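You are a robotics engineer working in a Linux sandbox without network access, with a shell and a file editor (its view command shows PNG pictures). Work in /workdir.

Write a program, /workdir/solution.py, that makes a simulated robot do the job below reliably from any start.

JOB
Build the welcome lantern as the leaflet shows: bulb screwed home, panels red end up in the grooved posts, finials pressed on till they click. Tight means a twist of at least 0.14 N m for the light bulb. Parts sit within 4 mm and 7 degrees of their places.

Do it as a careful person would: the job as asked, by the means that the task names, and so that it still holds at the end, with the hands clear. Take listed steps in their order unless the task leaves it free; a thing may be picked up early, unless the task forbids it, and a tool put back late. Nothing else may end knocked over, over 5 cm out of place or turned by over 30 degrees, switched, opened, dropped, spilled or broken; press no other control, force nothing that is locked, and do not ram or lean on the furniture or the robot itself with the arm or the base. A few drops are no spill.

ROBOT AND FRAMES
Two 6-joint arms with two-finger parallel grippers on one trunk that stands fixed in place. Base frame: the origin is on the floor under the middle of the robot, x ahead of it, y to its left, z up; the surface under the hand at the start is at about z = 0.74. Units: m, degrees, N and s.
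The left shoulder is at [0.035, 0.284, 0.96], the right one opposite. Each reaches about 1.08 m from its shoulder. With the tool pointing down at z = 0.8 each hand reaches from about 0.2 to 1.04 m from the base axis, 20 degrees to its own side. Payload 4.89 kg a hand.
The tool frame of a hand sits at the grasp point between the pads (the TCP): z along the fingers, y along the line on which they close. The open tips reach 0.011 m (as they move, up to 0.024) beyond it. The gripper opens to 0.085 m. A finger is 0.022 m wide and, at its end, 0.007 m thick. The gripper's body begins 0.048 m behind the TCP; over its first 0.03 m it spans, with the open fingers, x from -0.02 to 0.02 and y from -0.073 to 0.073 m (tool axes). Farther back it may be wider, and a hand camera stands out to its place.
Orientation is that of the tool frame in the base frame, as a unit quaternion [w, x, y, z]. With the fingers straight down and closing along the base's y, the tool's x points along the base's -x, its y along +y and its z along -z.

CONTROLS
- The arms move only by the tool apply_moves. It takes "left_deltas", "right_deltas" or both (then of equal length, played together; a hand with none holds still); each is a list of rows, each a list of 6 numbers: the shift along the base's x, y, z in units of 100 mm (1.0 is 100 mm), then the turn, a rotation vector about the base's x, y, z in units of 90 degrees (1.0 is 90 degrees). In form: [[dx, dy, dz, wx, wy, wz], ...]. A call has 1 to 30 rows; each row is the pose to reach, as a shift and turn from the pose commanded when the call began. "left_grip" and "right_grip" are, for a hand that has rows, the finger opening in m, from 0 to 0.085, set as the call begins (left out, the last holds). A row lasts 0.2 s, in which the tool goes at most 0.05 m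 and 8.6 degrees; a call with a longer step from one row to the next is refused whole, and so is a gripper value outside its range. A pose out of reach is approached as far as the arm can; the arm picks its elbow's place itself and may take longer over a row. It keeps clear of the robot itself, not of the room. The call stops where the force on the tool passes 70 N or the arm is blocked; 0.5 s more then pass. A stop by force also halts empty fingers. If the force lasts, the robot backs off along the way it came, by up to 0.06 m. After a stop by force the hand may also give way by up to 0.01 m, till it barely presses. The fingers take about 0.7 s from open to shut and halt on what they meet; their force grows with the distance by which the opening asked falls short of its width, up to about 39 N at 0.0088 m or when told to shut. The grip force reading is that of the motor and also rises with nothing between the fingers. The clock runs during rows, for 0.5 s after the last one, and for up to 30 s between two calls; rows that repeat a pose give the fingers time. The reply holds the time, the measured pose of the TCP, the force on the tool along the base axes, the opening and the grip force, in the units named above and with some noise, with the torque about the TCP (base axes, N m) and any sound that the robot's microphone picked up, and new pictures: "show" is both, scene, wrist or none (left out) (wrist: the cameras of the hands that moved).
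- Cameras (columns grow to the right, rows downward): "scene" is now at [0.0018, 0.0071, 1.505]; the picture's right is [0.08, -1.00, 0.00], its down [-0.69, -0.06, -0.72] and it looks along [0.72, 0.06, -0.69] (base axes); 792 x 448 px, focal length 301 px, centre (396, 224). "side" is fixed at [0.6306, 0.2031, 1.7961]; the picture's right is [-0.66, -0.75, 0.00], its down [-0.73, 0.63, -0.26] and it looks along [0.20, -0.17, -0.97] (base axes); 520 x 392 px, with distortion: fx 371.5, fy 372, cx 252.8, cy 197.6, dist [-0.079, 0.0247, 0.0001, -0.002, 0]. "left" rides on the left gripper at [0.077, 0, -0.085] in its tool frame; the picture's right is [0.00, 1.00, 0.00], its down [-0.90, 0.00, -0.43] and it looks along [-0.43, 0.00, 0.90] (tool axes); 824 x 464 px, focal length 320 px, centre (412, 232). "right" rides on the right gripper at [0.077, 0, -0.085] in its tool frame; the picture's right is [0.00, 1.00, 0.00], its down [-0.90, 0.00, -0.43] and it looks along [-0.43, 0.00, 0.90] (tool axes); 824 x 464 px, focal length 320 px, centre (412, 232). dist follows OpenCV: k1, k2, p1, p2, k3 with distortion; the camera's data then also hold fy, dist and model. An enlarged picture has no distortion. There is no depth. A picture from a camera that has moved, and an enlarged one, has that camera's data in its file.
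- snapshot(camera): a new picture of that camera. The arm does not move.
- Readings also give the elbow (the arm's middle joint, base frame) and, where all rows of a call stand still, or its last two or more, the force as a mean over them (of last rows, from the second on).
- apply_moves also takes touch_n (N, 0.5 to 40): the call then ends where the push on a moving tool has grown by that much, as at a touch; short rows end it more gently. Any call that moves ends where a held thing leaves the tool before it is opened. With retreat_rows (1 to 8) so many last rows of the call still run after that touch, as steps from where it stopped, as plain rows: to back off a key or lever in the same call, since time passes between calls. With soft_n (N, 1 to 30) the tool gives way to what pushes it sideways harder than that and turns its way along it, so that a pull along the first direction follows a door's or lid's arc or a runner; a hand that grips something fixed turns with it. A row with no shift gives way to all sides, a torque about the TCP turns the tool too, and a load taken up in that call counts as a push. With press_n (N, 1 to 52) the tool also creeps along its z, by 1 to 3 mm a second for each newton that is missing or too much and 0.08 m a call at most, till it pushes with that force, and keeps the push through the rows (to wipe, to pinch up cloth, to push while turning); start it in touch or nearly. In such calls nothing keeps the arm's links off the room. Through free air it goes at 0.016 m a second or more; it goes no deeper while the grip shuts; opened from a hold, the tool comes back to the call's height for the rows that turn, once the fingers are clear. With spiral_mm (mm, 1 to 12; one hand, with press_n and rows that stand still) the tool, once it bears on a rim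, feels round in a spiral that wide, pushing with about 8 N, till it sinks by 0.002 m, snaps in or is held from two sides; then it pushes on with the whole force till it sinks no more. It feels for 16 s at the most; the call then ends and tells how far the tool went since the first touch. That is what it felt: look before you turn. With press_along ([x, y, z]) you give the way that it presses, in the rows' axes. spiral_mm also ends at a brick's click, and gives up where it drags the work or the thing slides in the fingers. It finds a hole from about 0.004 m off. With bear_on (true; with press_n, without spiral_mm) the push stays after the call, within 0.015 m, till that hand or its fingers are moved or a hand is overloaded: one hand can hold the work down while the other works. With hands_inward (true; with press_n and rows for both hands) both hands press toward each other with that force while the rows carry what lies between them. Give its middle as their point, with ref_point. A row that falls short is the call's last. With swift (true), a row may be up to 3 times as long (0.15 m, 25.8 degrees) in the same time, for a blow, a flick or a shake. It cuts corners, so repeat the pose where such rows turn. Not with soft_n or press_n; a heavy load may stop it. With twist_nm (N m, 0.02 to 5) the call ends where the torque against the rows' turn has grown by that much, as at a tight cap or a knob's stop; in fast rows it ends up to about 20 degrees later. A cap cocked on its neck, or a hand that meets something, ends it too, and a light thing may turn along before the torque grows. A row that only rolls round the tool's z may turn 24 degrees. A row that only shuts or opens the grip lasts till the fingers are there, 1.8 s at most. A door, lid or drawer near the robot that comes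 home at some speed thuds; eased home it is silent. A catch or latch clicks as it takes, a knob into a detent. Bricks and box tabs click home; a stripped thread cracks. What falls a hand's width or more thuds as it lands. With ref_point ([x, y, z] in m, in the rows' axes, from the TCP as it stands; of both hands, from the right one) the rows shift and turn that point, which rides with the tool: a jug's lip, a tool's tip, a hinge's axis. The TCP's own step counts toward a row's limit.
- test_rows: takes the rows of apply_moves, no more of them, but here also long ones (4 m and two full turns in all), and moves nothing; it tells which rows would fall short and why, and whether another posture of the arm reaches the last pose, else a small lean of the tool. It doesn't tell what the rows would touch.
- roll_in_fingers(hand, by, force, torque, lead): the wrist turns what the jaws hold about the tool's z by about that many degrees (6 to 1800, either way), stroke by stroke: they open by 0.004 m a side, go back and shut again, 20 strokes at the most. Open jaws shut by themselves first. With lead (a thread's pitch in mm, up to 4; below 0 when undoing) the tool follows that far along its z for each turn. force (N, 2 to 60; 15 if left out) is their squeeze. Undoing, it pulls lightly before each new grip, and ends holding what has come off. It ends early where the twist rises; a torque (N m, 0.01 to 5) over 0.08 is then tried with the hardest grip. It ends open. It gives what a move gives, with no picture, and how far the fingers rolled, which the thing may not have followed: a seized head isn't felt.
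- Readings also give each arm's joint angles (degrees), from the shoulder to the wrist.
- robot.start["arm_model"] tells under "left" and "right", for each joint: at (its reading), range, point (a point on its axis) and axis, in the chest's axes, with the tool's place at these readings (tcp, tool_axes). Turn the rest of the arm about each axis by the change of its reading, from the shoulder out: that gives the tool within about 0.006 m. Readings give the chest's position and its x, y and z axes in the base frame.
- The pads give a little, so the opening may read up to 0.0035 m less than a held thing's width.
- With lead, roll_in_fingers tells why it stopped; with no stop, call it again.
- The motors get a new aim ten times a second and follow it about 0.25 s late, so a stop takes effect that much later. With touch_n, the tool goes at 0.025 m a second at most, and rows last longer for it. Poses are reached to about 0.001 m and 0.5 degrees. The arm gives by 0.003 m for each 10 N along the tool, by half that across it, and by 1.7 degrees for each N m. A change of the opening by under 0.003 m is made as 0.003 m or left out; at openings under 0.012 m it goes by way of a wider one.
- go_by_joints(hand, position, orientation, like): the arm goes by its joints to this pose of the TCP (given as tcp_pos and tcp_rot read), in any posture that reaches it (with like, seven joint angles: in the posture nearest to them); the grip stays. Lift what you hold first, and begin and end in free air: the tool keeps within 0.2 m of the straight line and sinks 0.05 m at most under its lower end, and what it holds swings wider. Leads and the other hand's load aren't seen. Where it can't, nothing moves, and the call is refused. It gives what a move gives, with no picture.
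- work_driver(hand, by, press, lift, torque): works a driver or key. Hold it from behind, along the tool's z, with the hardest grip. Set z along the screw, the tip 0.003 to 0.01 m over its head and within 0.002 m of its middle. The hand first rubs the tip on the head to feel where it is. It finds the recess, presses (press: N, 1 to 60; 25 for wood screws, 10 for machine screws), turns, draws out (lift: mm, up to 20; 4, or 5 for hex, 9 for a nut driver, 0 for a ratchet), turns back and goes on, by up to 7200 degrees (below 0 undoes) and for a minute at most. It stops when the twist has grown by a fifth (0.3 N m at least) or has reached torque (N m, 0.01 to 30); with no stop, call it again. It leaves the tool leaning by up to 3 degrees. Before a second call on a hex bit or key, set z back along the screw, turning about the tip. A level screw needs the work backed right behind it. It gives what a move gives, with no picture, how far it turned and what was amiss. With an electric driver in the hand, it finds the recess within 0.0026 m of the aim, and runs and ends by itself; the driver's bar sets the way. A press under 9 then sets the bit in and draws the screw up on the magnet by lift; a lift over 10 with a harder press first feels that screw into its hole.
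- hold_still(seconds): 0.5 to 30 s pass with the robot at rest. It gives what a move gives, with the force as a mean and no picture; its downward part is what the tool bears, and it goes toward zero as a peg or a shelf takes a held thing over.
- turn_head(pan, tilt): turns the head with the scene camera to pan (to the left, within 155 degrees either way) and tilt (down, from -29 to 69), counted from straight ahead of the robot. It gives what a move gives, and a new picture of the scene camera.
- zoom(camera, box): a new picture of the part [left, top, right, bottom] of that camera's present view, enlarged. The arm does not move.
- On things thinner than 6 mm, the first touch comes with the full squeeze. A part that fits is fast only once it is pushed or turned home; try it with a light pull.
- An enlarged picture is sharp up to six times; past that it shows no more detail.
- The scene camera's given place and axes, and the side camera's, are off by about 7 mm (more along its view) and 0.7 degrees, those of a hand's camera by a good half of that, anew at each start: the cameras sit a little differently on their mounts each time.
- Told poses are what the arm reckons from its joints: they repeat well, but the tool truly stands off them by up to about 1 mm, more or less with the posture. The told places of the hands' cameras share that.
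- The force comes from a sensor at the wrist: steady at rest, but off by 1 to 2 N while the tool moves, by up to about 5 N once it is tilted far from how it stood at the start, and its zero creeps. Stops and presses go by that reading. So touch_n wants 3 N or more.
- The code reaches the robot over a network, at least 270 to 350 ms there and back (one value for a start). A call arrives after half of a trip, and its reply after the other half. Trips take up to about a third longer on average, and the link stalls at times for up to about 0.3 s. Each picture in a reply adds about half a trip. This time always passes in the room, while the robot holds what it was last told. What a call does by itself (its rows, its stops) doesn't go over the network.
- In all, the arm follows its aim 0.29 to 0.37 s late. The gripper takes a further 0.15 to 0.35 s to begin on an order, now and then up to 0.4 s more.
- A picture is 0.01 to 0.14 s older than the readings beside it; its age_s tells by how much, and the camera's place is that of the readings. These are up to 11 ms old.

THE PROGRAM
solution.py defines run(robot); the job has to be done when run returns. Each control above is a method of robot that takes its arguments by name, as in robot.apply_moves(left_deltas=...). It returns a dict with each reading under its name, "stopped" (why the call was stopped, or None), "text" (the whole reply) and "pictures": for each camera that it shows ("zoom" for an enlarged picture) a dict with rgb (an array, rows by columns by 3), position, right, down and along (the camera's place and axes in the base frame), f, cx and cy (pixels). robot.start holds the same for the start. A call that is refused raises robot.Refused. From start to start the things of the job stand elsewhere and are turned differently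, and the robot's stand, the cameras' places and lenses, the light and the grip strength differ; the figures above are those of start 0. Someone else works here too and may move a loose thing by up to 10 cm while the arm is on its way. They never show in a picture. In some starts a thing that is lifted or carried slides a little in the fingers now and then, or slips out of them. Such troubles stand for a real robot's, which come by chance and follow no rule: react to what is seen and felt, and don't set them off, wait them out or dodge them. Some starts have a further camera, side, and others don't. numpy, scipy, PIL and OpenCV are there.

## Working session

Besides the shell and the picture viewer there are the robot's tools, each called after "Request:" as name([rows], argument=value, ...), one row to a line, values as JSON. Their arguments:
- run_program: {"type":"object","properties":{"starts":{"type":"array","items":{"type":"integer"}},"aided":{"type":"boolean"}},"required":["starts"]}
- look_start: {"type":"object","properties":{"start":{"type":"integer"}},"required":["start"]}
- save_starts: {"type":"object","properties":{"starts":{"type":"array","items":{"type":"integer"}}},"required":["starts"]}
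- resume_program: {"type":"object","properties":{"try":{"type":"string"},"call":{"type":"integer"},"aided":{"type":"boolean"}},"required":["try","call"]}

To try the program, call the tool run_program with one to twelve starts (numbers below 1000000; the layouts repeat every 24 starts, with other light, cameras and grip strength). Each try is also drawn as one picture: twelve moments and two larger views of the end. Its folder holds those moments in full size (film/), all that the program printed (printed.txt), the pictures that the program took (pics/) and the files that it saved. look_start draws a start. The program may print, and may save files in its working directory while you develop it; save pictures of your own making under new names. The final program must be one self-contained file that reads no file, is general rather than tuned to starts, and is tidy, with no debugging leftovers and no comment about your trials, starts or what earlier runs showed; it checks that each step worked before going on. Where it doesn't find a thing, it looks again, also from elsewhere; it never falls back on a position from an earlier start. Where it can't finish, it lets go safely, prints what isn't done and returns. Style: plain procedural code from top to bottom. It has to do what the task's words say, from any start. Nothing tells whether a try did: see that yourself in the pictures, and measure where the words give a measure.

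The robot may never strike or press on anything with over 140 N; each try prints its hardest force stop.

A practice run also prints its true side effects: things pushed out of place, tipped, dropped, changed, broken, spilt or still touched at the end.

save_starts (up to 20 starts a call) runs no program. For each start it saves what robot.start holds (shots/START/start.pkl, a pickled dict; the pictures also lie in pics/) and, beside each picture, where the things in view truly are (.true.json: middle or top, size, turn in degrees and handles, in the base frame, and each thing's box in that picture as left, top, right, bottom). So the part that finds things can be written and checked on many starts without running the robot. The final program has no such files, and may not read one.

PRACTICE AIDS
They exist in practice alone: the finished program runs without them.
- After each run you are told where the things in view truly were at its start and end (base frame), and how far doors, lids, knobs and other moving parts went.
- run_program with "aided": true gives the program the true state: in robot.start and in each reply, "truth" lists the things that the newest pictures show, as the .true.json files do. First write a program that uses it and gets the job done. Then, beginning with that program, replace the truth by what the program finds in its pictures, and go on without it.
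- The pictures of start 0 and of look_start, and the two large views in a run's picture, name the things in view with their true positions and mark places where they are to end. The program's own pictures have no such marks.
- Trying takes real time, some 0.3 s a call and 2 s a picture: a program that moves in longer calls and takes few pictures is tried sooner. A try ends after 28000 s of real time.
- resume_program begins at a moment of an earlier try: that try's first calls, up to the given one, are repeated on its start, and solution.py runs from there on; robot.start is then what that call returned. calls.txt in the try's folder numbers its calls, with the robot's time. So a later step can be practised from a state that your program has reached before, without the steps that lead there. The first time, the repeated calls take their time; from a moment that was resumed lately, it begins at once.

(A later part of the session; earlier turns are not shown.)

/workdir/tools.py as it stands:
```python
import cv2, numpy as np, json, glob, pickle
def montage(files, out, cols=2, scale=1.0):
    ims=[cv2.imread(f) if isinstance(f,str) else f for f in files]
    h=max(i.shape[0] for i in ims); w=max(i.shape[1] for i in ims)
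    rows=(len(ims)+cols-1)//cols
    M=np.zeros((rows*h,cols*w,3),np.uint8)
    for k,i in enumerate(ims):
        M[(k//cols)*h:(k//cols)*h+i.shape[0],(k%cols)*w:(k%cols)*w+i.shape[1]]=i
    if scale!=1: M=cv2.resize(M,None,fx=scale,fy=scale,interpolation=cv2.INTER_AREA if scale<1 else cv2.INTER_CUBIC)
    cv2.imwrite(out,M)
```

```bash
cd /workdir && ls -la . dev runs | head -80 && cat dev/p1_core.py
```

```text
.:
total 72
drwxr-xr-x  7 agent agent  4096 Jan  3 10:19 .
drwxr-xr-x 22 root  root   4096 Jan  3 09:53 ..
drwxr-xr-x  2 agent agent  4096 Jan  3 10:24 dev
drwxr-xr-x  2 agent agent  4096 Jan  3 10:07 pics
drwxr-xr-x 13 agent agent  4096 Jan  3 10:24 runs
drwxr-xr-x 14 agent agent  4096 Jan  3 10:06 shots
-rw-r--r--  1 agent agent 33797 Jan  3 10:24 solution.py
drwxr-xr-x  3 agent agent  4096 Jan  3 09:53 start0
-rw-r--r--  1 agent agent   550 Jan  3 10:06 tools.py

dev:
total 104
drwxr-xr-x 2 agent agent  4096 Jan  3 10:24 .
drwxr-xr-x 7 agent agent  4096 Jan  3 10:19 ..
-rw-r--r-- 1 agent agent  2303 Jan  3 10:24 dbg.py
-rw-r--r-- 1 agent agent  1690 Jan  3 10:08 e1.py
-rw-r--r-- 1 agent agent  1561 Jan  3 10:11 e2.py
-rw-r--r-- 1 agent agent  1854 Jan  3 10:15 e3.py
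-rw-r--r-- 1 agent agent   680 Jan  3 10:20 e4.py
-rw-r--r-- 1 agent agent  4507 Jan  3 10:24 e5.py
-rw-r--r-- 1 agent agent  3149 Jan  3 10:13 fit0.py
-rw-r--r-- 1 agent agent   176 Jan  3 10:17 k0l.npy
-rw-r--r-- 1 agent agent   176 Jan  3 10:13 k0r.npy
-rw-r--r-- 1 agent agent  2770 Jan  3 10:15 lib0.py
-rw-r--r-- 1 agent agent  1085 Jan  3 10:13 m1.py
-rw-r--r-- 1 agent agent  1316 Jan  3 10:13 m2.py
-rw-r--r-- 1 agent agent  3161 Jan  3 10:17 m3.py
-rw-r--r-- 1 agent agent  1109 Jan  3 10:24 off.py
-rw-r--r-- 1 agent agent 13551 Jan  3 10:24 p1_core.py
-rw-r--r-- 1 agent agent 13436 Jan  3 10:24 p2_vision.py
-rw-r--r-- 1 agent agent  1575 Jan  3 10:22 t1.py

runs:
total 52
drwxr-xr-x 13 agent agent 4096 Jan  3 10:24 .
drwxr-xr-x  7 agent agent 4096 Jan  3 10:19 ..
drwxr-xr-x  4 agent agent 4096 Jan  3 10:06 002_start0
drwxr-xr-x  4 agent agent 4096 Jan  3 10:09 003_start0
drwxr-xr-x  4 agent agent 4096 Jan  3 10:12 004_start0
drwxr-xr-x  4 agent agent 4096 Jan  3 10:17 005_start0
drwxr-xr-x  4 agent agent 4096 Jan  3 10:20 006_start24
drwxr-xr-x  4 agent agent 4096 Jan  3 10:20 006_start25
drwxr-xr-x  4 agent agent 4096 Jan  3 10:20 006_start26
drwxr-xr-x  4 agent agent 4096 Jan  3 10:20 006_start27
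drwxr-xr-x  4 agent agent 4096 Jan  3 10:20 006_start28
drwxr-xr-x  4 agent agent 4096 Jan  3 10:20 006_start29
drwxr-xr-x  4 agent agent 4096 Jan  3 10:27 007_start0
"""Builds the welcome lantern: ring, bulb, posts, panels, top frame, finials.

Poses are 4 x 4 matrices in the base frame; lengths are in metres, angles in degrees.
"""
import itertools

import cv2
import numpy as np
from scipy.spatial.transform import Rotation

TABLE = 0.74
X, Y, Z = np.eye(3)
SIDE = {"left": 1, "right": -1}
OTHER = {"left": "right", "right": "left"}

# Arm: upper arm, forearm, sideways offset of the wrist, wrist link, wrist to TCP.
UPPER_ARM, FOREARM, WRIST_OFFSET, WRIST_LINK, TOOL = 0.425, 0.392, 0.134, 0.1, 0.242
ARM_SPAN = 0.808

# What is known at the moment: the robot, its newest readings, the things and what the hands hold.
now = {}
things = {}
held = {}


class Trouble(Exception):
    """A step did not work out."""


# ---------------------------------------------------------------- poses

def unit(v):
    return v / (np.linalg.norm(v, axis=-1, keepdims=True) + 1e-12)


def shift(x=0.0, y=0.0, z=0.0):
    T = np.eye(4)
    T[:3, 3] = x, y, z
    return T


def turn(axis, degrees=1.0):
    T = np.eye(4)
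    T[:3, :3] = Rotation.from_rotvec(np.asarray(axis, float) * degrees, degrees=True).as_matrix()
    return T


def at(point, T):
    """The orientation of T, put at this point."""
    T = T.copy()
    T[..., :3, 3] = point
    return T


def apply(T, points):
    return np.asarray(points, float) @ T[:3, :3].T + T[:3, 3]


def difference(A, B):
    """Shift and rotation vector (degrees) that lead from pose A to pose B."""
    return B[:3, 3] - A[:3, 3], Rotation.from_matrix(B[:3, :3] @ A[:3, :3].T).as_rotvec(degrees=True)


def apart(A, B):
    return tuple(np.linalg.norm(v) for v in difference(A, B))


def heading(v):
    return np.degrees(np.arctan2(v[1], v[0]))


def lean(T):
    """Angle between the z axis of T and the upright."""
    return np.degrees(np.arccos(np.clip(T[..., 2, 2], -1, 1)))


def wrap(angle, period=360):
    return (angle + period / 2) % period - period / 2


DOWN = turn(Y, 180)
inv = np.linalg.inv


def pointing(yaw=0.0, tilt=0.0):
    """Fingers down, then leaning by tilt toward the heading yaw; with tilt > 0 the camera is on the low side."""
    return turn(Z, yaw) @ turn(Y, -tilt) @ DOWN


# ---------------------------------------------------------------- arm model

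def shoulder(hand):
    return np.array([0.06, 0.42 * SIDE[hand], 0.96])


def posture(hand, T):
    """Arm postures for tool poses: pan, reach and height of the forearm's end, dip, swing and roll of the wrist."""
    T = np.reshape(T, (-1, 4, 4))
    wrist = T[:, :3, 3] - TOOL * T[:, :3, 2] - shoulder(hand)
    radius = np.maximum(np.hypot(wrist[:, 0], wrist[:, 1]), WRIST_OFFSET)
    pan = np.arctan2(wrist[:, 1], wrist[:, 0]) + SIDE[hand] * np.arcsin(WRIST_OFFSET / radius)
    M = Rotation.from_euler("z", -pan[:, None]).as_matrix() @ T[:, :3, :3] @ DOWN[:3, :3]
    dip = np.arctan2(M[:, 0, 2], M[:, 2, 2])
    swing = np.arcsin(np.clip(-M[:, 1, 2], -1, 1))
    roll = np.arctan2(M[:, 1, 0], M[:, 1, 1])
    reach = np.sqrt(radius ** 2 - WRIST_OFFSET ** 2) - WRIST_LINK * np.cos(dip)
    return np.stack([pan, reach, wrist[:, 2] + WRIST_LINK * np.sin(dip), dip, swing, roll], 1)


def within_reach(Q, span=ARM_SPAN):
    stretch = np.hypot(Q[:, 1], Q[:, 2])
    dip, swing, roll = np.degrees(Q[:, 3:]).T
    return (stretch < span) & (Q[:, 1] > 0.2) & (dip > -100) & (dip < 70) & (abs(swing) < 66) & (abs(roll) < 168)


def arm_links(hand, Q):
    """Tool poses for postures, and points along the forearm and the wrist."""
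    pan, reach, height, dip = Q[:, 0:1], Q[:, 1:2], Q[:, 2:3], Q[:, 3:4]
    out = np.cos(pan) * X + np.sin(pan) * Y
    inward = SIDE[hand] * (np.sin(pan) * X - np.cos(pan) * Y)
    stretch = np.minimum(np.hypot(reach, height), UPPER_ARM + FOREARM)
    raised = np.arctan2(height, reach) + np.arccos(
        np.clip((stretch ** 2 + UPPER_ARM ** 2 - FOREARM ** 2) / (2 * stretch * UPPER_ARM), -1, 1))
    elbow = shoulder(hand) + UPPER_ARM * (np.cos(raised) * out + np.sin(raised) * Z)
    end = shoulder(hand) + reach * out + height * Z
    bend = end + WRIST_OFFSET * inward
    wrist = bend + WRIST_LINK * (np.cos(dip) * out - np.sin(dip) * Z)
    T = np.tile(np.eye(4), (len(Q), 1, 1))
    T[:, :3, :3] = (Rotation.from_euler("z", pan) * Rotation.from_euler("YXZ", Q[:, 3:])).as_matrix() @ DOWN[:3, :3]
    T[:, :3, 3] = wrist + TOOL * T[:, :3, 2]
    points = [elbow + (end - elbow) * k for k in (0.2, 0.4, 0.6, 0.8, 1)]
    return T, np.stack(points + [(end + bend) / 2, bend, 1.2 * bend - 0.2 * wrist, wrist], 1)


def fingertip(width):
    """How far the fingers reach beyond the TCP at this opening."""
    return np.sqrt(0.0575 ** 2 - (width / 2 - 0.0055) ** 2) - 0.033


def gripper_balls(width):
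    """The gripper and its camera as balls (x, y, z, radius) in the tool frame."""
    tip, y = fingertip(width), width / 2
    half = [(0.0075, y + 0.0035, tip - d, 0.0035) for d in (0.006, 0.013, 0.02, 0.027, 0.034)]
    half += [(0.003, y + 0.0035, tip - 0.0035, 0.0035), (0.002, y + 0.007, tip - 0.018, 0.006),
             (0.002, y + 0.008, tip - 0.03, 0.007), (0.007, y + 0.008, tip - 0.044, 0.012),
             (0.006, y + 0.023, tip - 0.051, 0.009), (0.004, y / 2 + 0.037, -0.055, 0.014),
             (0.002, y / 4 + 0.043, -0.075, 0.018), (0, 0.015, -0.068, 0.02)]
    balls = [(a * x, b * y, z, r) for x, y, z, r in half for a in (-1, 1) for b in (-1, 1)]
    balls += [(0, 0, z, 0.042) for z in (-0.108, -0.14, -0.17, -0.2)] + [(0, 0, -0.26, 0.05)]
    return np.array(balls + [(0.081, 0, -0.095, 0.027), (0.058, 0, -0.12, 0.02)])


# ---------------------------------------------------------------- the things' bulk

# Boxes (middle, half size) in each kind's own frame. Origins: base and frame, middle of the top face;
# ring and finial, middle of the underside; bulb, middle of the globe; post and panel, middle of the top
# of the body; racks and leaflet, on the table. The z axis is the one that points up in the lantern.
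BULK = {
    "base": [((0, 0, -0.015), (0.075, 0.075, 0.015)), ((0, 0, 0.013), (0.0145, 0.0145, 0.013))],
    "ring": [((0, 0, 0.007), (0.024, 0.024, 0.007))],
    "bulb": [((0, 0, 0), (0.019, 0.019, 0.02)), ((0, 0, -0.035), (0.01, 0.01, 0.015))],
    "post": [((0, 0, -0.065), (0.01, 0.01, 0.065)), ((0, 0, -0.137), (0.007, 0.007, 0.008)),
             ((0, 0, 0.009), (0.0036, 0.0036, 0.009))],
    "panel": [((0, 0, -0.064), (0.049, 0.002, 0.064))],
    "frame": [((0, 0, -0.004), (0.075, 0.075, 0.004))],
    "finial": [((0, 0, 0.013), (0.009, 0.009, 0.013))],
    "post rack": [((0, 0, 0.011), (0.04, 0.13, 0.011))],
    "panel rack": [((0, 0, 0.01), (0.065, 0.11, 0.01))],
    "spacer": [((0, 0, 0.007), (0.07, 0.07, 0.007))],
    "leaflet": [((0.15, 0, 0.15), (0.15, 0.22, 0.15))],
}


def kind_of(name):
    return name.rstrip("0123456789 ")


def bulk_balls(name, T):
    """Points on a thing's boxes as small balls, placed by T."""
    points = []
    for middle, half in BULK[kind_of(name)]:
        steps = [np.linspace(-h, h, int(h / 0.012) + 2) for h in half]
        points += [np.add(middle, p) for p in itertools.product(*steps)]
    return np.c_[apply(T, points), np.zeros(len(points))]


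def distance_to_things(points, ignore=(), table=True):
    """Distance of each point from the nearest thing that is not ignored."""
    gap = points[..., 2] - TABLE if table else np.full(points.shape[:-1], 1.0)
    for name, T in things.items():
        if name not in ignore:
            local = (points - T[:3, 3]) @ T[:3, :3]
            for middle, half in BULK[kind_of(name)]:
                beyond = abs(local - middle) - half
                gap = np.minimum(gap, np.linalg.norm(np.maximum(beyond, 0), axis=-1) + np.minimum(beyond.max(-1), 0))
    return gap


def clearance(hand, Q, width, ignore=(), load=None, table=True):
    """For each posture, the room left round the arm, the gripper and the load (balls in the tool frame)."""
    T, links = arm_links(hand, Q)
    balls = gripper_balls(width) if load is None else np.vstack([gripper_balls(width), load])
    centres = balls[:, :3] @ T[:, :3, :3].transpose(0, 2, 1) + T[:, None, :3, 3]
    gripper = (distance_to_things(centres, ignore, table) - balls[:, 3]).min(1)
    return np.minimum(gripper, distance_to_things(links, ignore).min(1) - 0.07)


def feasible(hand, T, width, ignore=(), room=0.003):
    """Which of these tool poses the arm can take with that much room from the things."""
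    Q = posture(hand, T)
    good = within_reach(Q)
    if good.any():
        good[good] = clearance(hand, Q[good], width, ignore, table=False) > room
    return good


# ---------------------------------------------------------------- moving

def call(control, **arguments):
    """Uses one of the robot's controls and keeps its readings."""
    try:
        reply = getattr(now["robot"], control)(**arguments)
    except now["robot"].Refused as refusal:
        raise Trouble(f"{control} was refused: {refusal}") from refusal
    now.update(reply)
    return reply


def tool(hand):
    w, x, y, z = now[hand + "_tcp_rot"]
    T = shift(*now[hand + "_tcp_pos"])
    T[:3, :3] = Rotation.from_quat([x, y, z, w]).as_matrix()
    return T


def opening(hand):
    return float(now[hand + "_width"])


def force(hand):
    return np.array(now[hand + "_force"], float)


def play(hand, poses, grip=None, **options):
    """Runs through these poses, one a row. Returns why the robot stopped early, or None."""
    for first in range(0, len(poses), 30):
        start = tool(hand)
        steps = [difference(start, T) for T in poses[first:first + 30]]
        arguments = {hand + "_deltas": [[float(v) for v in np.r_[d * 10, w / 90]] for d, w in steps]}
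        if grip is not None and first == 0:
            arguments[hand + "_grip"] = float(grip)
        stopped = call("apply_moves", **arguments, **options)["stopped"]
        if stopped:
            return stopped
    return None


def straight(hand, goal, step=0.02, rest=1, grip=None, **options):
    """A straight move with rows of at most that length, then some rows of rest."""
    start = tool(hand)
    d, w = difference(start, goal)
    n = int(max(np.linalg.norm(d) / step, np.linalg.norm(w) / 6)) + 1
    poses = [at(start[:3, 3] + d * k / n, turn(w, k / n) @ start) for k in range(1, n + 1)]
    return play(hand, poses + [goal] * rest, grip, **options)


def settle(hand, goal):
    """Takes up what the arm still lacks of a pose in free air."""
    for _ in range(3):
        distance, angle = apart(tool(hand), goal)
        if distance < 0.0003 and angle < 0.15:
            return
        straight(hand, goal)


def set_grip(hand, width):
    play(hand, [tool(hand)] * 4, width)


def route(hand, goal, width):
    """Postures along a free way to the goal: straight if it can be, else raised and drawn in."""
    first, last = posture(hand, tool(hand))[0], posture(hand, goal)[0]
    load = bulk_balls(*held[hand]) if hand in held else None
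    ends = clearance(hand, np.array([first, last]), width, load=load)

    def via(q, rise, back):
        height = min(q[2] + rise, 0.6)
        return np.r_[q[0], min(max(q[1] - back, 0.25), np.sqrt(ARM_SPAN ** 2 - height ** 2)), height, q[3:]]

    rises = (0, 0.04, 0.09, 0.15, 0.23, 0.32)
    ways = sorted(itertools.product(rises, rises, (0, 0.12)), key=sum)
    best = (-1.0, None)
    for up, over, back in ways:
        corners = [first, via(first, up, 0), via(first, up, back), via(last, over, back), via(last, over, 0), last]
        Q = np.vstack([np.linspace(a, b, int(np.max(abs(b - a) * [70, 100, 100, 25, 25, 15])) + 2)[1:]
                       for a, b in zip(corners, corners[1:])])
        path = arm_links(hand, Q)[0][:, :3, 3]
        wanted = np.minimum(ends[0] + 0.3 * np.linalg.norm(path - tool(hand)[:3, 3], axis=1),
                            ends[1] + 0.3 * np.linalg.norm(path - goal[:3, 3], axis=1))
        room = clearance(hand, Q, width, load=load)
        spare = (room - np.minimum(wanted - 0.003, 0.03)).min()
        if spare >= 0:
            return Q
        if spare > best[0] and room.min() > min(0.008, ends.min() - 0.001):
            best = (spare, Q)
    if best[1] is None:
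        raise Trouble("no free way for the " + hand + " hand")
    return best[1]


def travel(hand, goal, grip=None, step=0.036):
    """Takes the hand through free air to a pose."""
    if not within_reach(posture(hand, goal), ARM_SPAN + 0.005)[0]:
        raise Trouble("a pose is out of reach")
    poses = np.concatenate([[tool(hand)], arm_links(hand, route(hand, goal, max(opening(hand), grip or 0)))[0]])
    pieces = [difference(A, B) for A, B in zip(poses, poses[1:])]
    clock = np.cumsum([0] + [max(np.linalg.norm(d) / step, np.linalg.norm(w) / 7.5, 1e-6) for d, w in pieces])
    ease = [0.3, 0.9] if clock[-1] > 2 else []
    times = np.linspace(sum(ease[1:]), clock[-1] - sum(ease[1:]), int(clock[-1] - 2 * sum(ease[1:])) + 2)[1:]
    rows = []
    for t in ease + list(times) + [clock[-1] - e for e in ease[:1]]:
        k = min(np.searchsorted(clock, t, side="right"), len(pieces)) - 1
        part = (t - clock[k]) / (clock[k + 1] - clock[k])
        rows.append(at(poses[k][:3, 3] + pieces[k][0] * part, turn(pieces[k][1], part) @ poses[k]))
    stopped = play(hand, rows + [goal] * 2, grip)
    distance, angle = apart(tool(hand), goal)
    if stopped or distance > 0.008 or angle > 3:
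        raise Trouble(f"the {hand} hand did not arrive: {stopped}")


def park(hand):
    goal = at((0.5, 0.5 * SIDE[hand], 1.08), pointing())
    if apart(tool(hand), goal)[0] > 0.02:
        travel(hand, goal)
```

```bash
cd /workdir && cat dev/p2_vision.py && cat dev/dbg.py && cat dev/off.py
```

```text
# ---------------------------------------------------------------- the parts' shapes

def circle(radius, z, x=0.0, y=0.0, n=24):
    angles = np.arange(n) * 2 * np.pi / n
    return np.c_[x + radius * np.cos(angles), y + radius * np.sin(angles), np.full(n, z)]


def oblong(a, b, z, x=0.0, y=0.0):
    return np.array([(x + a, y + b, z), (x - a, y + b, z), (x - a, y - b, z), (x + a, y - b, z)])


def grooved(z):
    corners = [(-10, -10), (10, -10), (10, -3), (5, -3), (5, 3), (10, 3),
               (10, 10), (3, 10), (3, 5), (-3, 5), (-3, 10), (-10, 10)]
    return np.array([(x, y, z) for x, y in corners])


def lathe(profile):
    return [circle(radius, z) for z, radius in profile]


def shape(solids, rims=()):
    """Faces and edges of solids (stacks of outlines, bottom first) and of flat rims, all given in mm.

    An edge is its two ends and the normals of the two faces that meet in it.
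    """
    faces, normals, edges = [], [], []
    for outlines in solids:
        V = np.array([outlines[0] * Z] + list(outlines) + [outlines[-1] * Z]) / 1000
        W = np.roll(V, -1, 1)
        N = unit(np.cross(W[1:] - V[:-1], V[1:] - W[:-1]))
        N[0], N[-1] = -Z, Z
        faces.append(np.stack([V[:-1], W[:-1], W[1:], V[1:]], 2).reshape(-1, 4, 3))
        normals.append(N.reshape(-1, 3))
        edges.append(np.stack([V[1:-1], W[1:-1], N[:-1], N[1:]], 2).reshape(-1, 4, 3))
        edges.append(np.stack([V[1:-2], V[2:-1], np.roll(N, 1, 1)[1:-1], N[1:-1]], 2).reshape(-1, 4, 3))
    for outline, normal in rims:
        n = np.tile(normal, (len(outline), 1))
        edges.append(np.stack([outline / 1000, np.roll(outline, -1, 0) / 1000, n, 0 * n], 1))
    return {"faces": np.vstack(faces), "normals": np.vstack(normals), "edges": np.vstack(edges)}


CORNERS = [(55, 55), (-55, 55), (-55, -55), (55, -55)]
GLOBE = [(20.5 * np.sin(a), 20.5 * np.cos(a)) for a in np.radians(np.arange(-30, 90, 14))]
SHAPES = {
    "base": shape([[oblong(75, 75, -30), oblong(75, 75, 0)], lathe([(0, 14.5), (26, 14.5)])],
                  [(oblong(7.25, 7.25, 0, x, y), Z) for x, y in CORNERS]),
    "ring": shape([lathe([(0, 26), (14, 26)])], [(circle(15.5, 14), Z)]),
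    "bulb": shape([lathe([(-49.5, 4), (-47, 6.7), (-33.5, 6.9)]),
                   lathe([(-33.5, 10.3), (-25.5, 11.7), (-11.2, 18)] + GLOBE)]),
    "post": shape([[oblong(7, 7, -144), oblong(7, 7, -130)], [grooved(-130), grooved(0)],
                   lathe([(0, 3.6), (16, 3.6), (17.5, 2.4)])]),
    "panel": shape([[oblong(49, 2, -128), oblong(49, 2, 0)]]),
    "frame": shape([[oblong(75, 75, -8), oblong(75, 75, 0)]],
                   [(oblong(42, 42, 0), Z)] + [(circle(4.7, 0, x, y, 8), Z) for x, y in CORNERS]),
    "finial": shape([lathe([(0, 9), (11, 9), (14.5, 10.2), (20.5, 9.2), (26, 1.7)])]),
}


# ---------------------------------------------------------------- pictures

HAND_CAMERA = at((0.077, 0, -0.085), turn(Y, -25.47) @ turn(Z, 90))
mount_error = {hand: np.eye(4) for hand in SIDE}


def view_of(hand, picture):
    axes = np.array([picture["right"], picture["down"], picture["along"]], float).T
    told = shift(*picture["position"])
    told[:3, :3] = Rotation.from_matrix(axes).as_matrix()
    rgb = np.asarray(picture["rgb"], np.float32)
    return {"hand": hand, "told": told, "pose": told @ mount_error[hand], "f": picture["f"],
            "centre": np.array([picture["cx"], picture["cy"]], float), "size": np.array(rgb.shape[1::-1]),
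            "rgb": rgb, "tone": np.sqrt(cv2.GaussianBlur(rgb, (0, 0), 0.8)),
            "tool": tool(hand), "opening": opening(hand),
            "around": dict(things, **{name: tool(h) @ grip for h, (name, grip) in held.items()})}


def project(view, points):
    local = (points - view["pose"][:3, 3]) @ view["pose"][:3, :3]
    return view["centre"] + view["f"] * local[..., :2] / np.maximum(local[..., 2:], 0.01)


def onto_level(view, pixels, z):
    """Where the rays through these pixels meet the level z."""
    pixels = np.asarray(pixels, float)
    rays = np.concatenate([(pixels - view["centre"]) / view["f"], np.ones(pixels.shape[:-1] + (1,))], -1)
    rays = rays @ view["pose"][:3, :3].T
    return view["pose"][:3, 3] + rays * (z - view["pose"][2, 3]) / np.minimum(rays[..., 2:], -0.05)


def take_picture(hand, points=None, margin=0.015):
    """A picture of the hand's camera: whole, or enlarged to these points and a margin round them."""
    if points is None:
        return view_of(hand, call("snapshot", camera=hand)["pictures"][hand])
    size = np.array([824, 464])
    camera = {"pose": tool(hand) @ HAND_CAMERA @ mount_error[hand], "f": 320.4, "centre": size / 2}
    pixels = project(camera, np.vstack([points + margin * d for d in np.vstack([np.eye(3), -np.eye(3)])]))
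    low, high = np.clip(pixels.min(0), 0, size), np.clip(pixels.max(0), 0, size)
    half = size / 2 * np.clip(((high - low) / size).max(), 1 / 5, 0.98)
    middle = np.clip((low + high) / 2, half, size - half)
    box = [float(v) for v in np.r_[middle - half, middle + half]]
    return view_of(hand, call("zoom", camera=hand, box=box)["pictures"]["zoom"])


def sample(image, pixels):
    pixels = (np.asarray(pixels) - 0.5).astype(np.float32)
    return cv2.remap(image, pixels[..., 0], pixels[..., 1], cv2.INTER_LINEAR, borderMode=cv2.BORDER_REPLICATE)


def behind_gripper(view, points):
    balls = gripper_balls(view["opening"])[:-7]
    eye = view["pose"][:3, 3]
    centres = apply(view["tool"], balls[:, :3]) - eye
    along = unit(points - eye) @ centres.T
    near = (centres ** 2).sum(1) - along ** 2 < (balls[:, 3] + 0.0012) ** 2
    return (near & (along < np.linalg.norm(points - eye, axis=1)[:, None])).any(1)


def behind_part(view, points, name, T):
    model = SHAPES[kind_of(name)]
    faces, normals = apply(T, model["faces"]), model["normals"] @ T[:3, :3].T
    front = ((view["pose"][:3, 3] - faces[:, 0]) * normals).sum(1) > 0
    faces, normals = faces[front], normals[front]
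    corners = project(view, faces)
    sides = np.roll(corners, -1, 1) - corners
    offsets = project(view, points)[:, None, None] - corners
    inside = (sides[..., 0] * offsets[..., 1] - sides[..., 1] * offsets[..., 0] <= 0).all(2)
    return (inside & (points @ normals.T - (faces[:, 0] * normals).sum(1) < -0.0008)).any(1)


def outline(view, name, T, count=220):
    """Points on the part's visible edges and the edges' directions, in the part's own frame."""
    a, b, n1, n2 = SHAPES[kind_of(name)]["edges"].transpose(1, 0, 2)
    eye = apply(inv(T), view["pose"][:3, 3]) - (a + b) / 2
    front1, front2 = (eye * n1).sum(1) > 0, (eye * n2).sum(1) > 0
    crease = ((n1 * n2).sum(1) < 0.3) & (kind_of(name) not in ("finial", "bulb"))
    shown = (front1 != front2) | (crease & front1)
    a, b = a[shown], b[shown]
    ends = np.cumsum(np.linalg.norm(project(view, apply(T, a)) - project(view, apply(T, b)), axis=1) ** 0.85)
    marks = (np.arange(count) + 0.5) / count * ends[-1]
    k = np.searchsorted(ends, marks)
    part = (ends[k] - marks) / np.diff(ends, prepend=0)[k]
    points = a[k] + (b - a)[k] * (0.04 + 0.92 * part[:, None])
    world = apply(T, points)
    pixels = project(view, world)
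    seen = ((pixels > 3) & (pixels < view["size"] - 3)).all(1) & ~behind_gripper(view, world)
    seen &= ~behind_part(view, world, name, T)
    for other, U in view["around"].items():
        if other != name and kind_of(other) in SHAPES:
            if np.linalg.norm(np.cross(U[:3, 3] - T[:3, 3], unit(view["pose"][:3, 3] - T[:3, 3]))) < 0.2:
                seen &= ~behind_part(view, world, other, U)
    return points[seen], unit(b - a)[k][seen]


def across(view, T, points, directions):
    """Pixels of outline points and the picture's directions across the outline there."""
    pixels = project(view, apply(T, points))
    along = unit(project(view, apply(T, points + 1e-4 * directions)) - pixels)
    return pixels, along[:, ::-1] * [-1, 1]


# ---------------------------------------------------------------- fitting shapes to pictures

def contrast_image(view, name):
    """The channels in which the part's outline is sought, scaled so that a clear edge rises by 1 a pixel."""
    kind = kind_of(name)
    return view["tone"] * {"bulb": 8, "finial": 4}.get(kind, 3)


def nearest_edges(image, pixels, normals, radius):
    """The strongest edge across the outline near each pixel, and its strength."""
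    steps = np.arange(-radius - 1, radius + 2)
    line = pixels[:, None] + normals[:, None] * steps[:, None]
    along = (normals[:, ::-1] * [-1, 1])[:, None]
    profile = sum(sample(image, line + along * k) for k in (-3, -1.5, 0, 1.5, 3)) / 5
    slope = np.linalg.norm(np.gradient(profile, axis=1), axis=2)
    peaks = (slope[:, 1:-1] >= slope[:, :-2]) & (slope[:, 1:-1] >= slope[:, 2:])
    k = np.argmax(peaks * (np.sqrt(slope) * np.exp(-0.5 * (steps / radius) ** 2))[:, 1:-1], 1) + 1
    rows = np.arange(len(k))
    before, peak, after = slope[rows, k - 1], slope[rows, k], slope[rows, k + 1]
    offset = steps[k] + np.clip(0.5 * (before - after) / np.minimum(before - 2 * peak + after, -1e-6), -1, 1)
    return pixels + normals * offset[:, None], peak * peaks.any(1)


def nudge(values):
    return at(values[:3], turn(values[3:6]))


def adjust(name, views, posed, spread, radii):
    """Finds the values that lay the part's outline on the edges in the pictures.

    posed(values) gives the part's pose and the views for them; spread tells how far each value may stray.
    Returns the values and the share of the outline that lies on an edge.
    """
    spread = np.array(spread, float)
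    free = np.diag(spread)[spread > 0]
    images = [contrast_image(view, name) for view in views]
    x, share = np.zeros(len(free)), 0.0
    for radius in radii:
        T, cameras = posed(x @ free)
        found = []
        for k, camera in enumerate(cameras):
            points, directions = outline(camera, name, T)
            if len(points) > 10:
                pixels, normals = across(camera, T, points, directions)
                found.append((k, points, normals) + nearest_edges(images[k], pixels, normals, radius))
        if not found:
            return x @ free, 0.0
        clear = np.clip(np.concatenate([f[4] for f in found]) * 2.5 - 0.5, 0, 1)

        def misses(x):
            T, cameras = posed(x @ free)
            return np.concatenate([((project(cameras[k], apply(T, points)) - edges) * normals).sum(1)
                                   for k, points, normals, edges, _ in found])

        for _ in range(3):
            e = misses(x)
            J = np.stack([(misses(x + d) - e) / 1e-4 for d in 1e-4 * np.eye(len(x))], 1)
            weights = clear / (1 + (e / max(0.6, radius / 4)) ** 2) ** 1.5
            x = x - np.linalg.solve(J.T @ (J * weights[:, None]) + 4 * np.eye(len(x)), J.T @ (weights * e) + 4 * x)
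        share = np.mean(clear * np.exp(-0.5 * (misses(x) / 1.3) ** 2))
    return x @ free, share


def refine(name, T, views, axes, spread, radii=(7, 4, 3, 3)):
    """Fits a part's pose, which may shift along and turn about the given axes by about spread."""
    F = at(T[:3, 3], axes)
    rest = inv(F) @ T
    values, share = adjust(name, views, lambda v: (F @ nudge(v) @ rest, views), spread, radii)
    return F @ nudge(values) @ rest, share


def edge_maps(view, name):
    """For eight directions, at a third of the picture's size, how clearly an edge runs across them."""
    key = ("edge maps", kind_of(name))
    if key not in view:
        image = cv2.GaussianBlur(contrast_image(view, name), (0, 0), 1.0)
        gy, gx = np.gradient(image, axis=(0, 1))
        xx, xy, yy = [cv2.GaussianBlur(p.sum(2), (0, 0), 1.8)[1::3, 1::3] for p in (gx * gx, gx * gy, gy * gy)]
        angles = 2 * np.pi * np.arange(8)[:, None, None] / 8
        aligned = ((xx - yy) * np.cos(angles) + 2 * xy * np.sin(angles)) / (xx + yy + 0.03)
        view[key] = (np.maximum(aligned, 0) ** 2 * np.tanh(2.5 * np.sqrt(xx + yy))).astype(np.float32)
    return view[key]


def slide_to_match(name, T, view, plane, span):
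    """Slides the part's outline over the picture, by up to span along two directions; returns the best pose."""
    points, directions = outline(view, name, T, 130)
    if len(points) < 15:
        return T, 0.0
    pixels, normals = across(view, T, points, directions)
    motion = np.stack([(project(view, apply(T, points) + 1e-3 * d) - pixels) * 1e3 for d in plane], 2)
    counts = np.clip(span * np.linalg.norm(motion, axis=1).mean(0) / 3, 1, 22).astype(int)
    shifts = np.stack(np.meshgrid(*[np.linspace(-span, span, 2 * n + 1) for n in counts])).reshape(2, -1)
    maps = edge_maps(view, name)
    u, v = ((pixels[..., None] + motion @ shifts) / 3).astype(int).transpose(1, 0, 2)
    inside = (u >= 0) & (u < maps.shape[2]) & (v >= 0) & (v < maps.shape[1])
    bins = np.round(np.arctan2(normals[:, 1], normals[:, 0]) / np.pi * 8).astype(int) % 8
    scores = (maps[bins[:, None], v * inside, u * inside] * inside).mean(0)
    return shift(*(shifts[:, scores.argmax()] @ plane)) @ T, scores.max()


def best_fit(name, guesses, views, axes, spread, plane, span, tries=3):
    """Of several guessed poses, the one that fits the pictures best, refined; and how well it fits."""
    matches = sorted((slide_to_match(name, T, views[0], np.array(plane), span) for T in guesses), key=lambda m: -m[1])
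    return max((refine(name, T, views, axes, spread) for T, _ in matches[:tries]), key=lambda fit: fit[1])


# ---- development only
import pickle, time
def log(*a):
    with open('log.txt', 'a') as f: print(*a, file=f)
def rep(h, tag=''):
    log(tag, 't', now['t'], 'pos', now[h + '_tcp_pos'], 'F', now[h + '_force'], 'T', now[h + '_torque'], 'w', now[h + '_width'], 'gf', now[h + '_grip_force'], [l for l in now['text'].split('\n') if not l.startswith(('left_', 'right_', 't:', 'chest', 'head', 'left joints', 'right joints'))])
def truth(name):
    return [(t['centre'], t['yaw'], t['tilt']) for t in now.get('truth', []) if name in t['name']]
def begin(robot):
    now['robot'] = robot; now.update(robot.start)
def keep(name, reply):
    for k, p in reply['pictures'].items():
        q = dict(p); q['rgb'] = cv2.imencode('.png', p['rgb'])[1]
        pickle.dump(dict(q, truth=reply.get('truth')), open(f'{name}_{k}.pkl', 'wb'))
def overlay(view, items):
    im = np.clip(view['rgb'][..., ::-1], 0, 255).astype(np.uint8).copy()
    for name, T in items:
        pts, _ = outline(view, name, T)
        for u in project(view, apply(T, pts)):
            cv2.circle(im, tuple(int(a) for a in np.round((u - 0.5) * 16)), 18, (0, 255, 0), -1, cv2.LINE_AA, 4)
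    return im
def fmt(T):
    return '(%.4f %.4f %.4f) yaw %.1f lean %.1f toward %.0f' % (*T[:3, 3], heading(T[:3, 0]), lean(T), heading(T[:3, 2]))
def keepview(view, tag):
    now['nv'] = now.get('nv', 0) + 1
    v = {k: x for k, x in view.items() if k not in ('tone', 'rgb') and isinstance(k, str)}
    v['jpg'] = cv2.imencode('.png', view['rgb'].astype(np.uint8))[1]; v['truth'] = now.get('truth'); v['held'] = dict(held)
    pickle.dump(v, open('v%03d_%s.pkl' % (now['nv'], tag.replace(' ', '')), 'wb'))
def show(view, items, tag):
    keepview(view, tag)
    cv2.imwrite('o%03d_%s.jpg' % (now['nv'], tag.replace(' ', '')), overlay(view, items))
def scene(P, k=6):
    c = now['scam']; d = np.array(P) - c['position']; z = d @ c['along']
    u, v = 396 + c['f'] * (d @ c['right']) / z, 224 + c['f'] * (d @ c['down']) / z
    call('zoom', camera='scene', box=[float(a) for a in (u - 396 / k, v - 224 / k, u + 396 / k, v + 224 / k)])
K0 = {'left': [0, -.0013, .003, -.0033, -.0019, -.0039], 'right': [-.0002, -.00302, -.00622, .00132, .00065, .00348]}
def cal0():
    for h, k in K0.items(): mount_error[h] = nudge(np.r_[k[:3], -np.degrees(k[3:])])
import sys, json, glob, os; sys.path.insert(0,'/workdir')
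from tools import montage
for _f in sorted(glob.glob('/workdir/dev/p[0-9]_*.py'))+['/workdir/dev/dbg.py']:
    exec(compile(open(_f).read(), _f, 'exec'))
def fake(hand, p, width=0.085):
    axes = np.array([p["right"], p["down"], p["along"]], float).T
    C = shift(*p['position']); C[:3,:3]=Rotation.from_matrix(axes).as_matrix()
    T = C @ inv(HAND_CAMERA); q = Rotation.from_matrix(T[:3,:3]).as_quat()
    now[hand+'_tcp_pos']=T[:3,3]; now[hand+'_tcp_rot']=[q[3],*q[:3]]; now[hand+'_width']=width
    return view_of(hand, p)
def loadpng(hand, f, width=0.085):
    p=json.load(open(f[:-4]+'.json')); p['rgb']=cv2.imread(f)[...,::-1].copy(); return fake(hand,p,width)
def loadpkl(hand, f, width=0.085):
    p=pickle.load(open(f,'rb'))
    if p['rgb'].ndim<3: p['rgb']=cv2.imdecode(p['rgb'],1)
    v=fake(hand,p,p.get('opening',width)); v['truth']=p.get('truth'); return v
def loadview(f):
    v=pickle.load(open(f,'rb')); rgb=cv2.imdecode(v['jpg'],1).astype(np.float32)
    v['rgb']=rgb; v['tone']=np.sqrt(cv2.GaussianBlur(rgb,(0,0),0.8)); return v
```

```bash
cd /workdir && cat dev/e5.py && cat tools.py && cat dev/e4.py
```

```text
I4 = np.eye(4); FLAT = (.01, .01, 0, 0, 0, 10)
def look(h, name, guesses, spread=FLAT, span=0.01, plane=(X, Y), axes=I4, margin=0.012):
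    v = take_picture(h, bulk_balls(name, guesses[0])[:, :3], margin)
    T, s = best_fit(name, guesses, [v], axes, spread, plane, span); log(name, fmt(T), round(s, 2), truth(kind_of(name)) if 'fin' not in name else ''); show(v, [(name, T)], name)
    return T
def run(robot):
    begin(robot); cal0(); now['scam'] = robot.start['pictures']['scene']
    things['base'] = at((.7511, -.0008, .77), turn(Z, 62.15)); things['ring'] = shift(.634, -.237, .74)
    things['frame'] = at((.695, .281, .762), turn(Z, 83.6))
    for i, y in enumerate((.298, .348, .398, .448)): things[f'post {i}'] = shift(.873, y, .892)
    for i, y in enumerate((-.199, -.249, -.298, -.343)): things[f'panel {i}'] = shift(.86, y, .873)
    park('left'); h = 'right'
    # fingertip geometry
    for tilt, fl in ((0, 0), (45, 180)):
        M = pointing(40, tilt) @ turn(Z, fl)
        travel(h, at((.66, -.45, .785), M), grip=0.02); set_grip(h, 0.02)
        straight(h, at((.66, -.45, .755), M), step=0.001, touch_n=4); rep(h, f'touch {tilt}')
        call('hold_still', seconds=0.6); rep(h)
        straight(h, at((.66, -.45, .80), M))
    G = at((.634, -.237, .762), pointing())
    travel(h, shift(0, 0, .06) @ G, grip=0.075)
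    T = look(h, 'ring', [things['ring']]); G = at(T[:3, 3] + .0225 * Z, G)
    straight(h, shift(0, 0, .015) @ G); settle(h, shift(0, 0, .015) @ G); straight(h, G, step=0.004, touch_n=5); rep(h, 'at ring')
    set_grip(h, 0); rep(h, 'closed'); held[h] = ('ring', inv(tool(h)) @ things.pop('ring'))
    straight(h, shift(0, 0, .04) @ G); rep(h, 'lifted')
    goal = at(things['base'][:3, 3], I4) @ inv(held[h][1])
    travel(h, shift(0, 0, .06) @ goal)
    B = look(h, 'base', [things['base']]); things['base'] = B
    Rg = look(h, 'ring', [tool(h) @ held[h][1]], axes=tool(h), spread=(.005, .0005, .003, .3, 4, 0), plane=(X, Z), span=.004); log(fmt(tool(h) @ held[h][1]))
    goal = at(B[:3, 3], I4) @ inv(held[h][1])
    straight(h, shift(0, 0, .03) @ goal); settle(h, shift(0, 0, .03) @ goal)
    straight(h, shift(0, 0, -.003) @ goal, step=0.002, touch_n=5); rep(h, 'ring down'); log(goal[:3, 3])
    set_grip(h, 0.07); things['ring'] = at(B[:3, 3], I4); held.pop(h)
    straight(h, shift(0, 0, .08) @ goal); park(h)
    h = 'left'
    things['bulb'] = at((.9395, .146, .7605), turn(Z, -58.7) @ turn(Y, 72))
    G = at(things['bulb'][:3, 3], pointing(-58.7, 15)) @ shift(0, 0, -.011)
    travel(h, G @ shift(0, 0, -.06), grip=0.065)
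    straight(h, G @ shift(0, 0, -.015)); straight(h, G, step=0.004, touch_n=5); rep(h, 'at bulb')
    set_grip(h, 0); rep(h, 'closed'); held[h] = ('bulb', inv(tool(h)) @ things.pop('bulb'))
    straight(h, G @ shift(0, 0, -.05)); rep(h, 'lifted')
    P = at((.70, .49, .7605), turn(Z, 140) @ turn(Y, 72)); goal = P @ inv(held[h][1])
    travel(h, shift(0, 0, .03) @ goal)
    straight(h, shift(0, 0, -.002) @ goal, step=0.002, touch_n=4); rep(h, 'bulb down')
    set_grip(h, 0.065); held.pop(h); straight(h, goal @ shift(0, 0, -.06)); things['bulb'] = P
    G = at(P[:3, 3], pointing(-40, 45) @ turn(Z, 180)) @ shift(0, 0, -.011)
    travel(h, G @ shift(0, 0, -.06))
    P = look(h, 'bulb', [at(P[:3, 3], turn(Z, a) @ turn(Y, 72)) for a in range(0, 360, 10)])
    G = at(P[:3, 3], pointing(heading(-P[:3, 2]), 45) @ turn(Z, 180)) @ shift(0, 0, -.008)
    straight(h, G @ shift(0, 0, -.04)); settle(h, G @ shift(0, 0, -.04)); straight(h, G, step=0.004, touch_n=5); rep(h, 'at bulb')
    set_grip(h, 0); rep(h, 'closed'); things.pop('bulb'); held[h] = ('bulb', inv(tool(h)) @ P)
    straight(h, shift(0, 0, .05) @ G); rep(h, 'lifted')
    H = at(B[:3, 3] + (0.026 + 0.0495) * Z, turn(Z, 0))
    opts = [H @ turn(Z, a) @ inv(held[h][1]) for a in range(0, 360, 15)]
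    goal = min(opts, key=lambda T: abs(wrap(heading(T[:3, 2]) + 30)))
    travel(h, shift(0, 0, .02) @ goal)
    Q = look(h, 'bulb', [tool(h) @ held[h][1]], axes=tool(h), spread=(.004, .001, .004, 2, 6, 2), plane=(X, Z), span=.004); log(fmt(tool(h) @ held[h][1]))
    scene(B[:3, 3] + .06 * Z)
    straight(h, shift(0, 0, .004) @ goal); settle(h, shift(0, 0, .004) @ goal)
    straight(h, shift(0, 0, -.016) @ goal, step=0.001, touch_n=4); rep(h, 'bulb in'); log(goal[:3, 3])
    scene(B[:3, 3] + .06 * Z); log(truth('bulb'))
    set_grip(h, 0.065); held.pop(h); rep(h, 'open')
    straight(h, tool(h) @ shift(0, 0, -.06)); scene(B[:3, 3] + .06 * Z); log(truth('bulb'))
import cv2, numpy as np, json, glob, pickle
def montage(files, out, cols=2, scale=1.0):
    ims=[cv2.imread(f) if isinstance(f,str) else f for f in files]
    h=max(i.shape[0] for i in ims); w=max(i.shape[1] for i in ims)
    rows=(len(ims)+cols-1)//cols
    M=np.zeros((rows*h,cols*w,3),np.uint8)
    for k,i in enumerate(ims):
        M[(k//cols)*h:(k//cols)*h+i.shape[0],(k%cols)*w:(k%cols)*w+i.shape[1]]=i
    if scale!=1: M=cv2.resize(M,None,fx=scale,fy=scale,interpolation=cv2.INTER_AREA if scale<1 else cv2.INTER_CUBIC)
    cv2.imwrite(out,M)
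def run(robot):
    begin(robot)
    for h in SIDE:
        log(h, np.degrees(posture(h, tool(h))[0]).round(1), now[h+'_joint angles'], arm_links(h, posture(h, tool(h)))[0][0,:3,3], now[h+'_tcp_pos'])
    for h in SIDE:
        travel(h, at((0.74, 0.25*SIDE[h], 1.15), pointing())); rep(h)
    for h in SIDE:
        keep('A'+h, call('snapshot', camera=h))
        keep('B'+h, call('zoom', camera=h, box=[130, 0, 694, 318]))
    for h in SIDE:
        travel(h, at((0.82, 0.2*SIDE[h], 1.06), pointing(-25*SIDE[h], 8))); rep(h)
        keep('C'+h, call('zoom', camera=h, box=[130, 0, 694, 318]))
        park(h)
    keep('D', call('zoom', camera='scene', box=[236, 90, 556, 290]))
```

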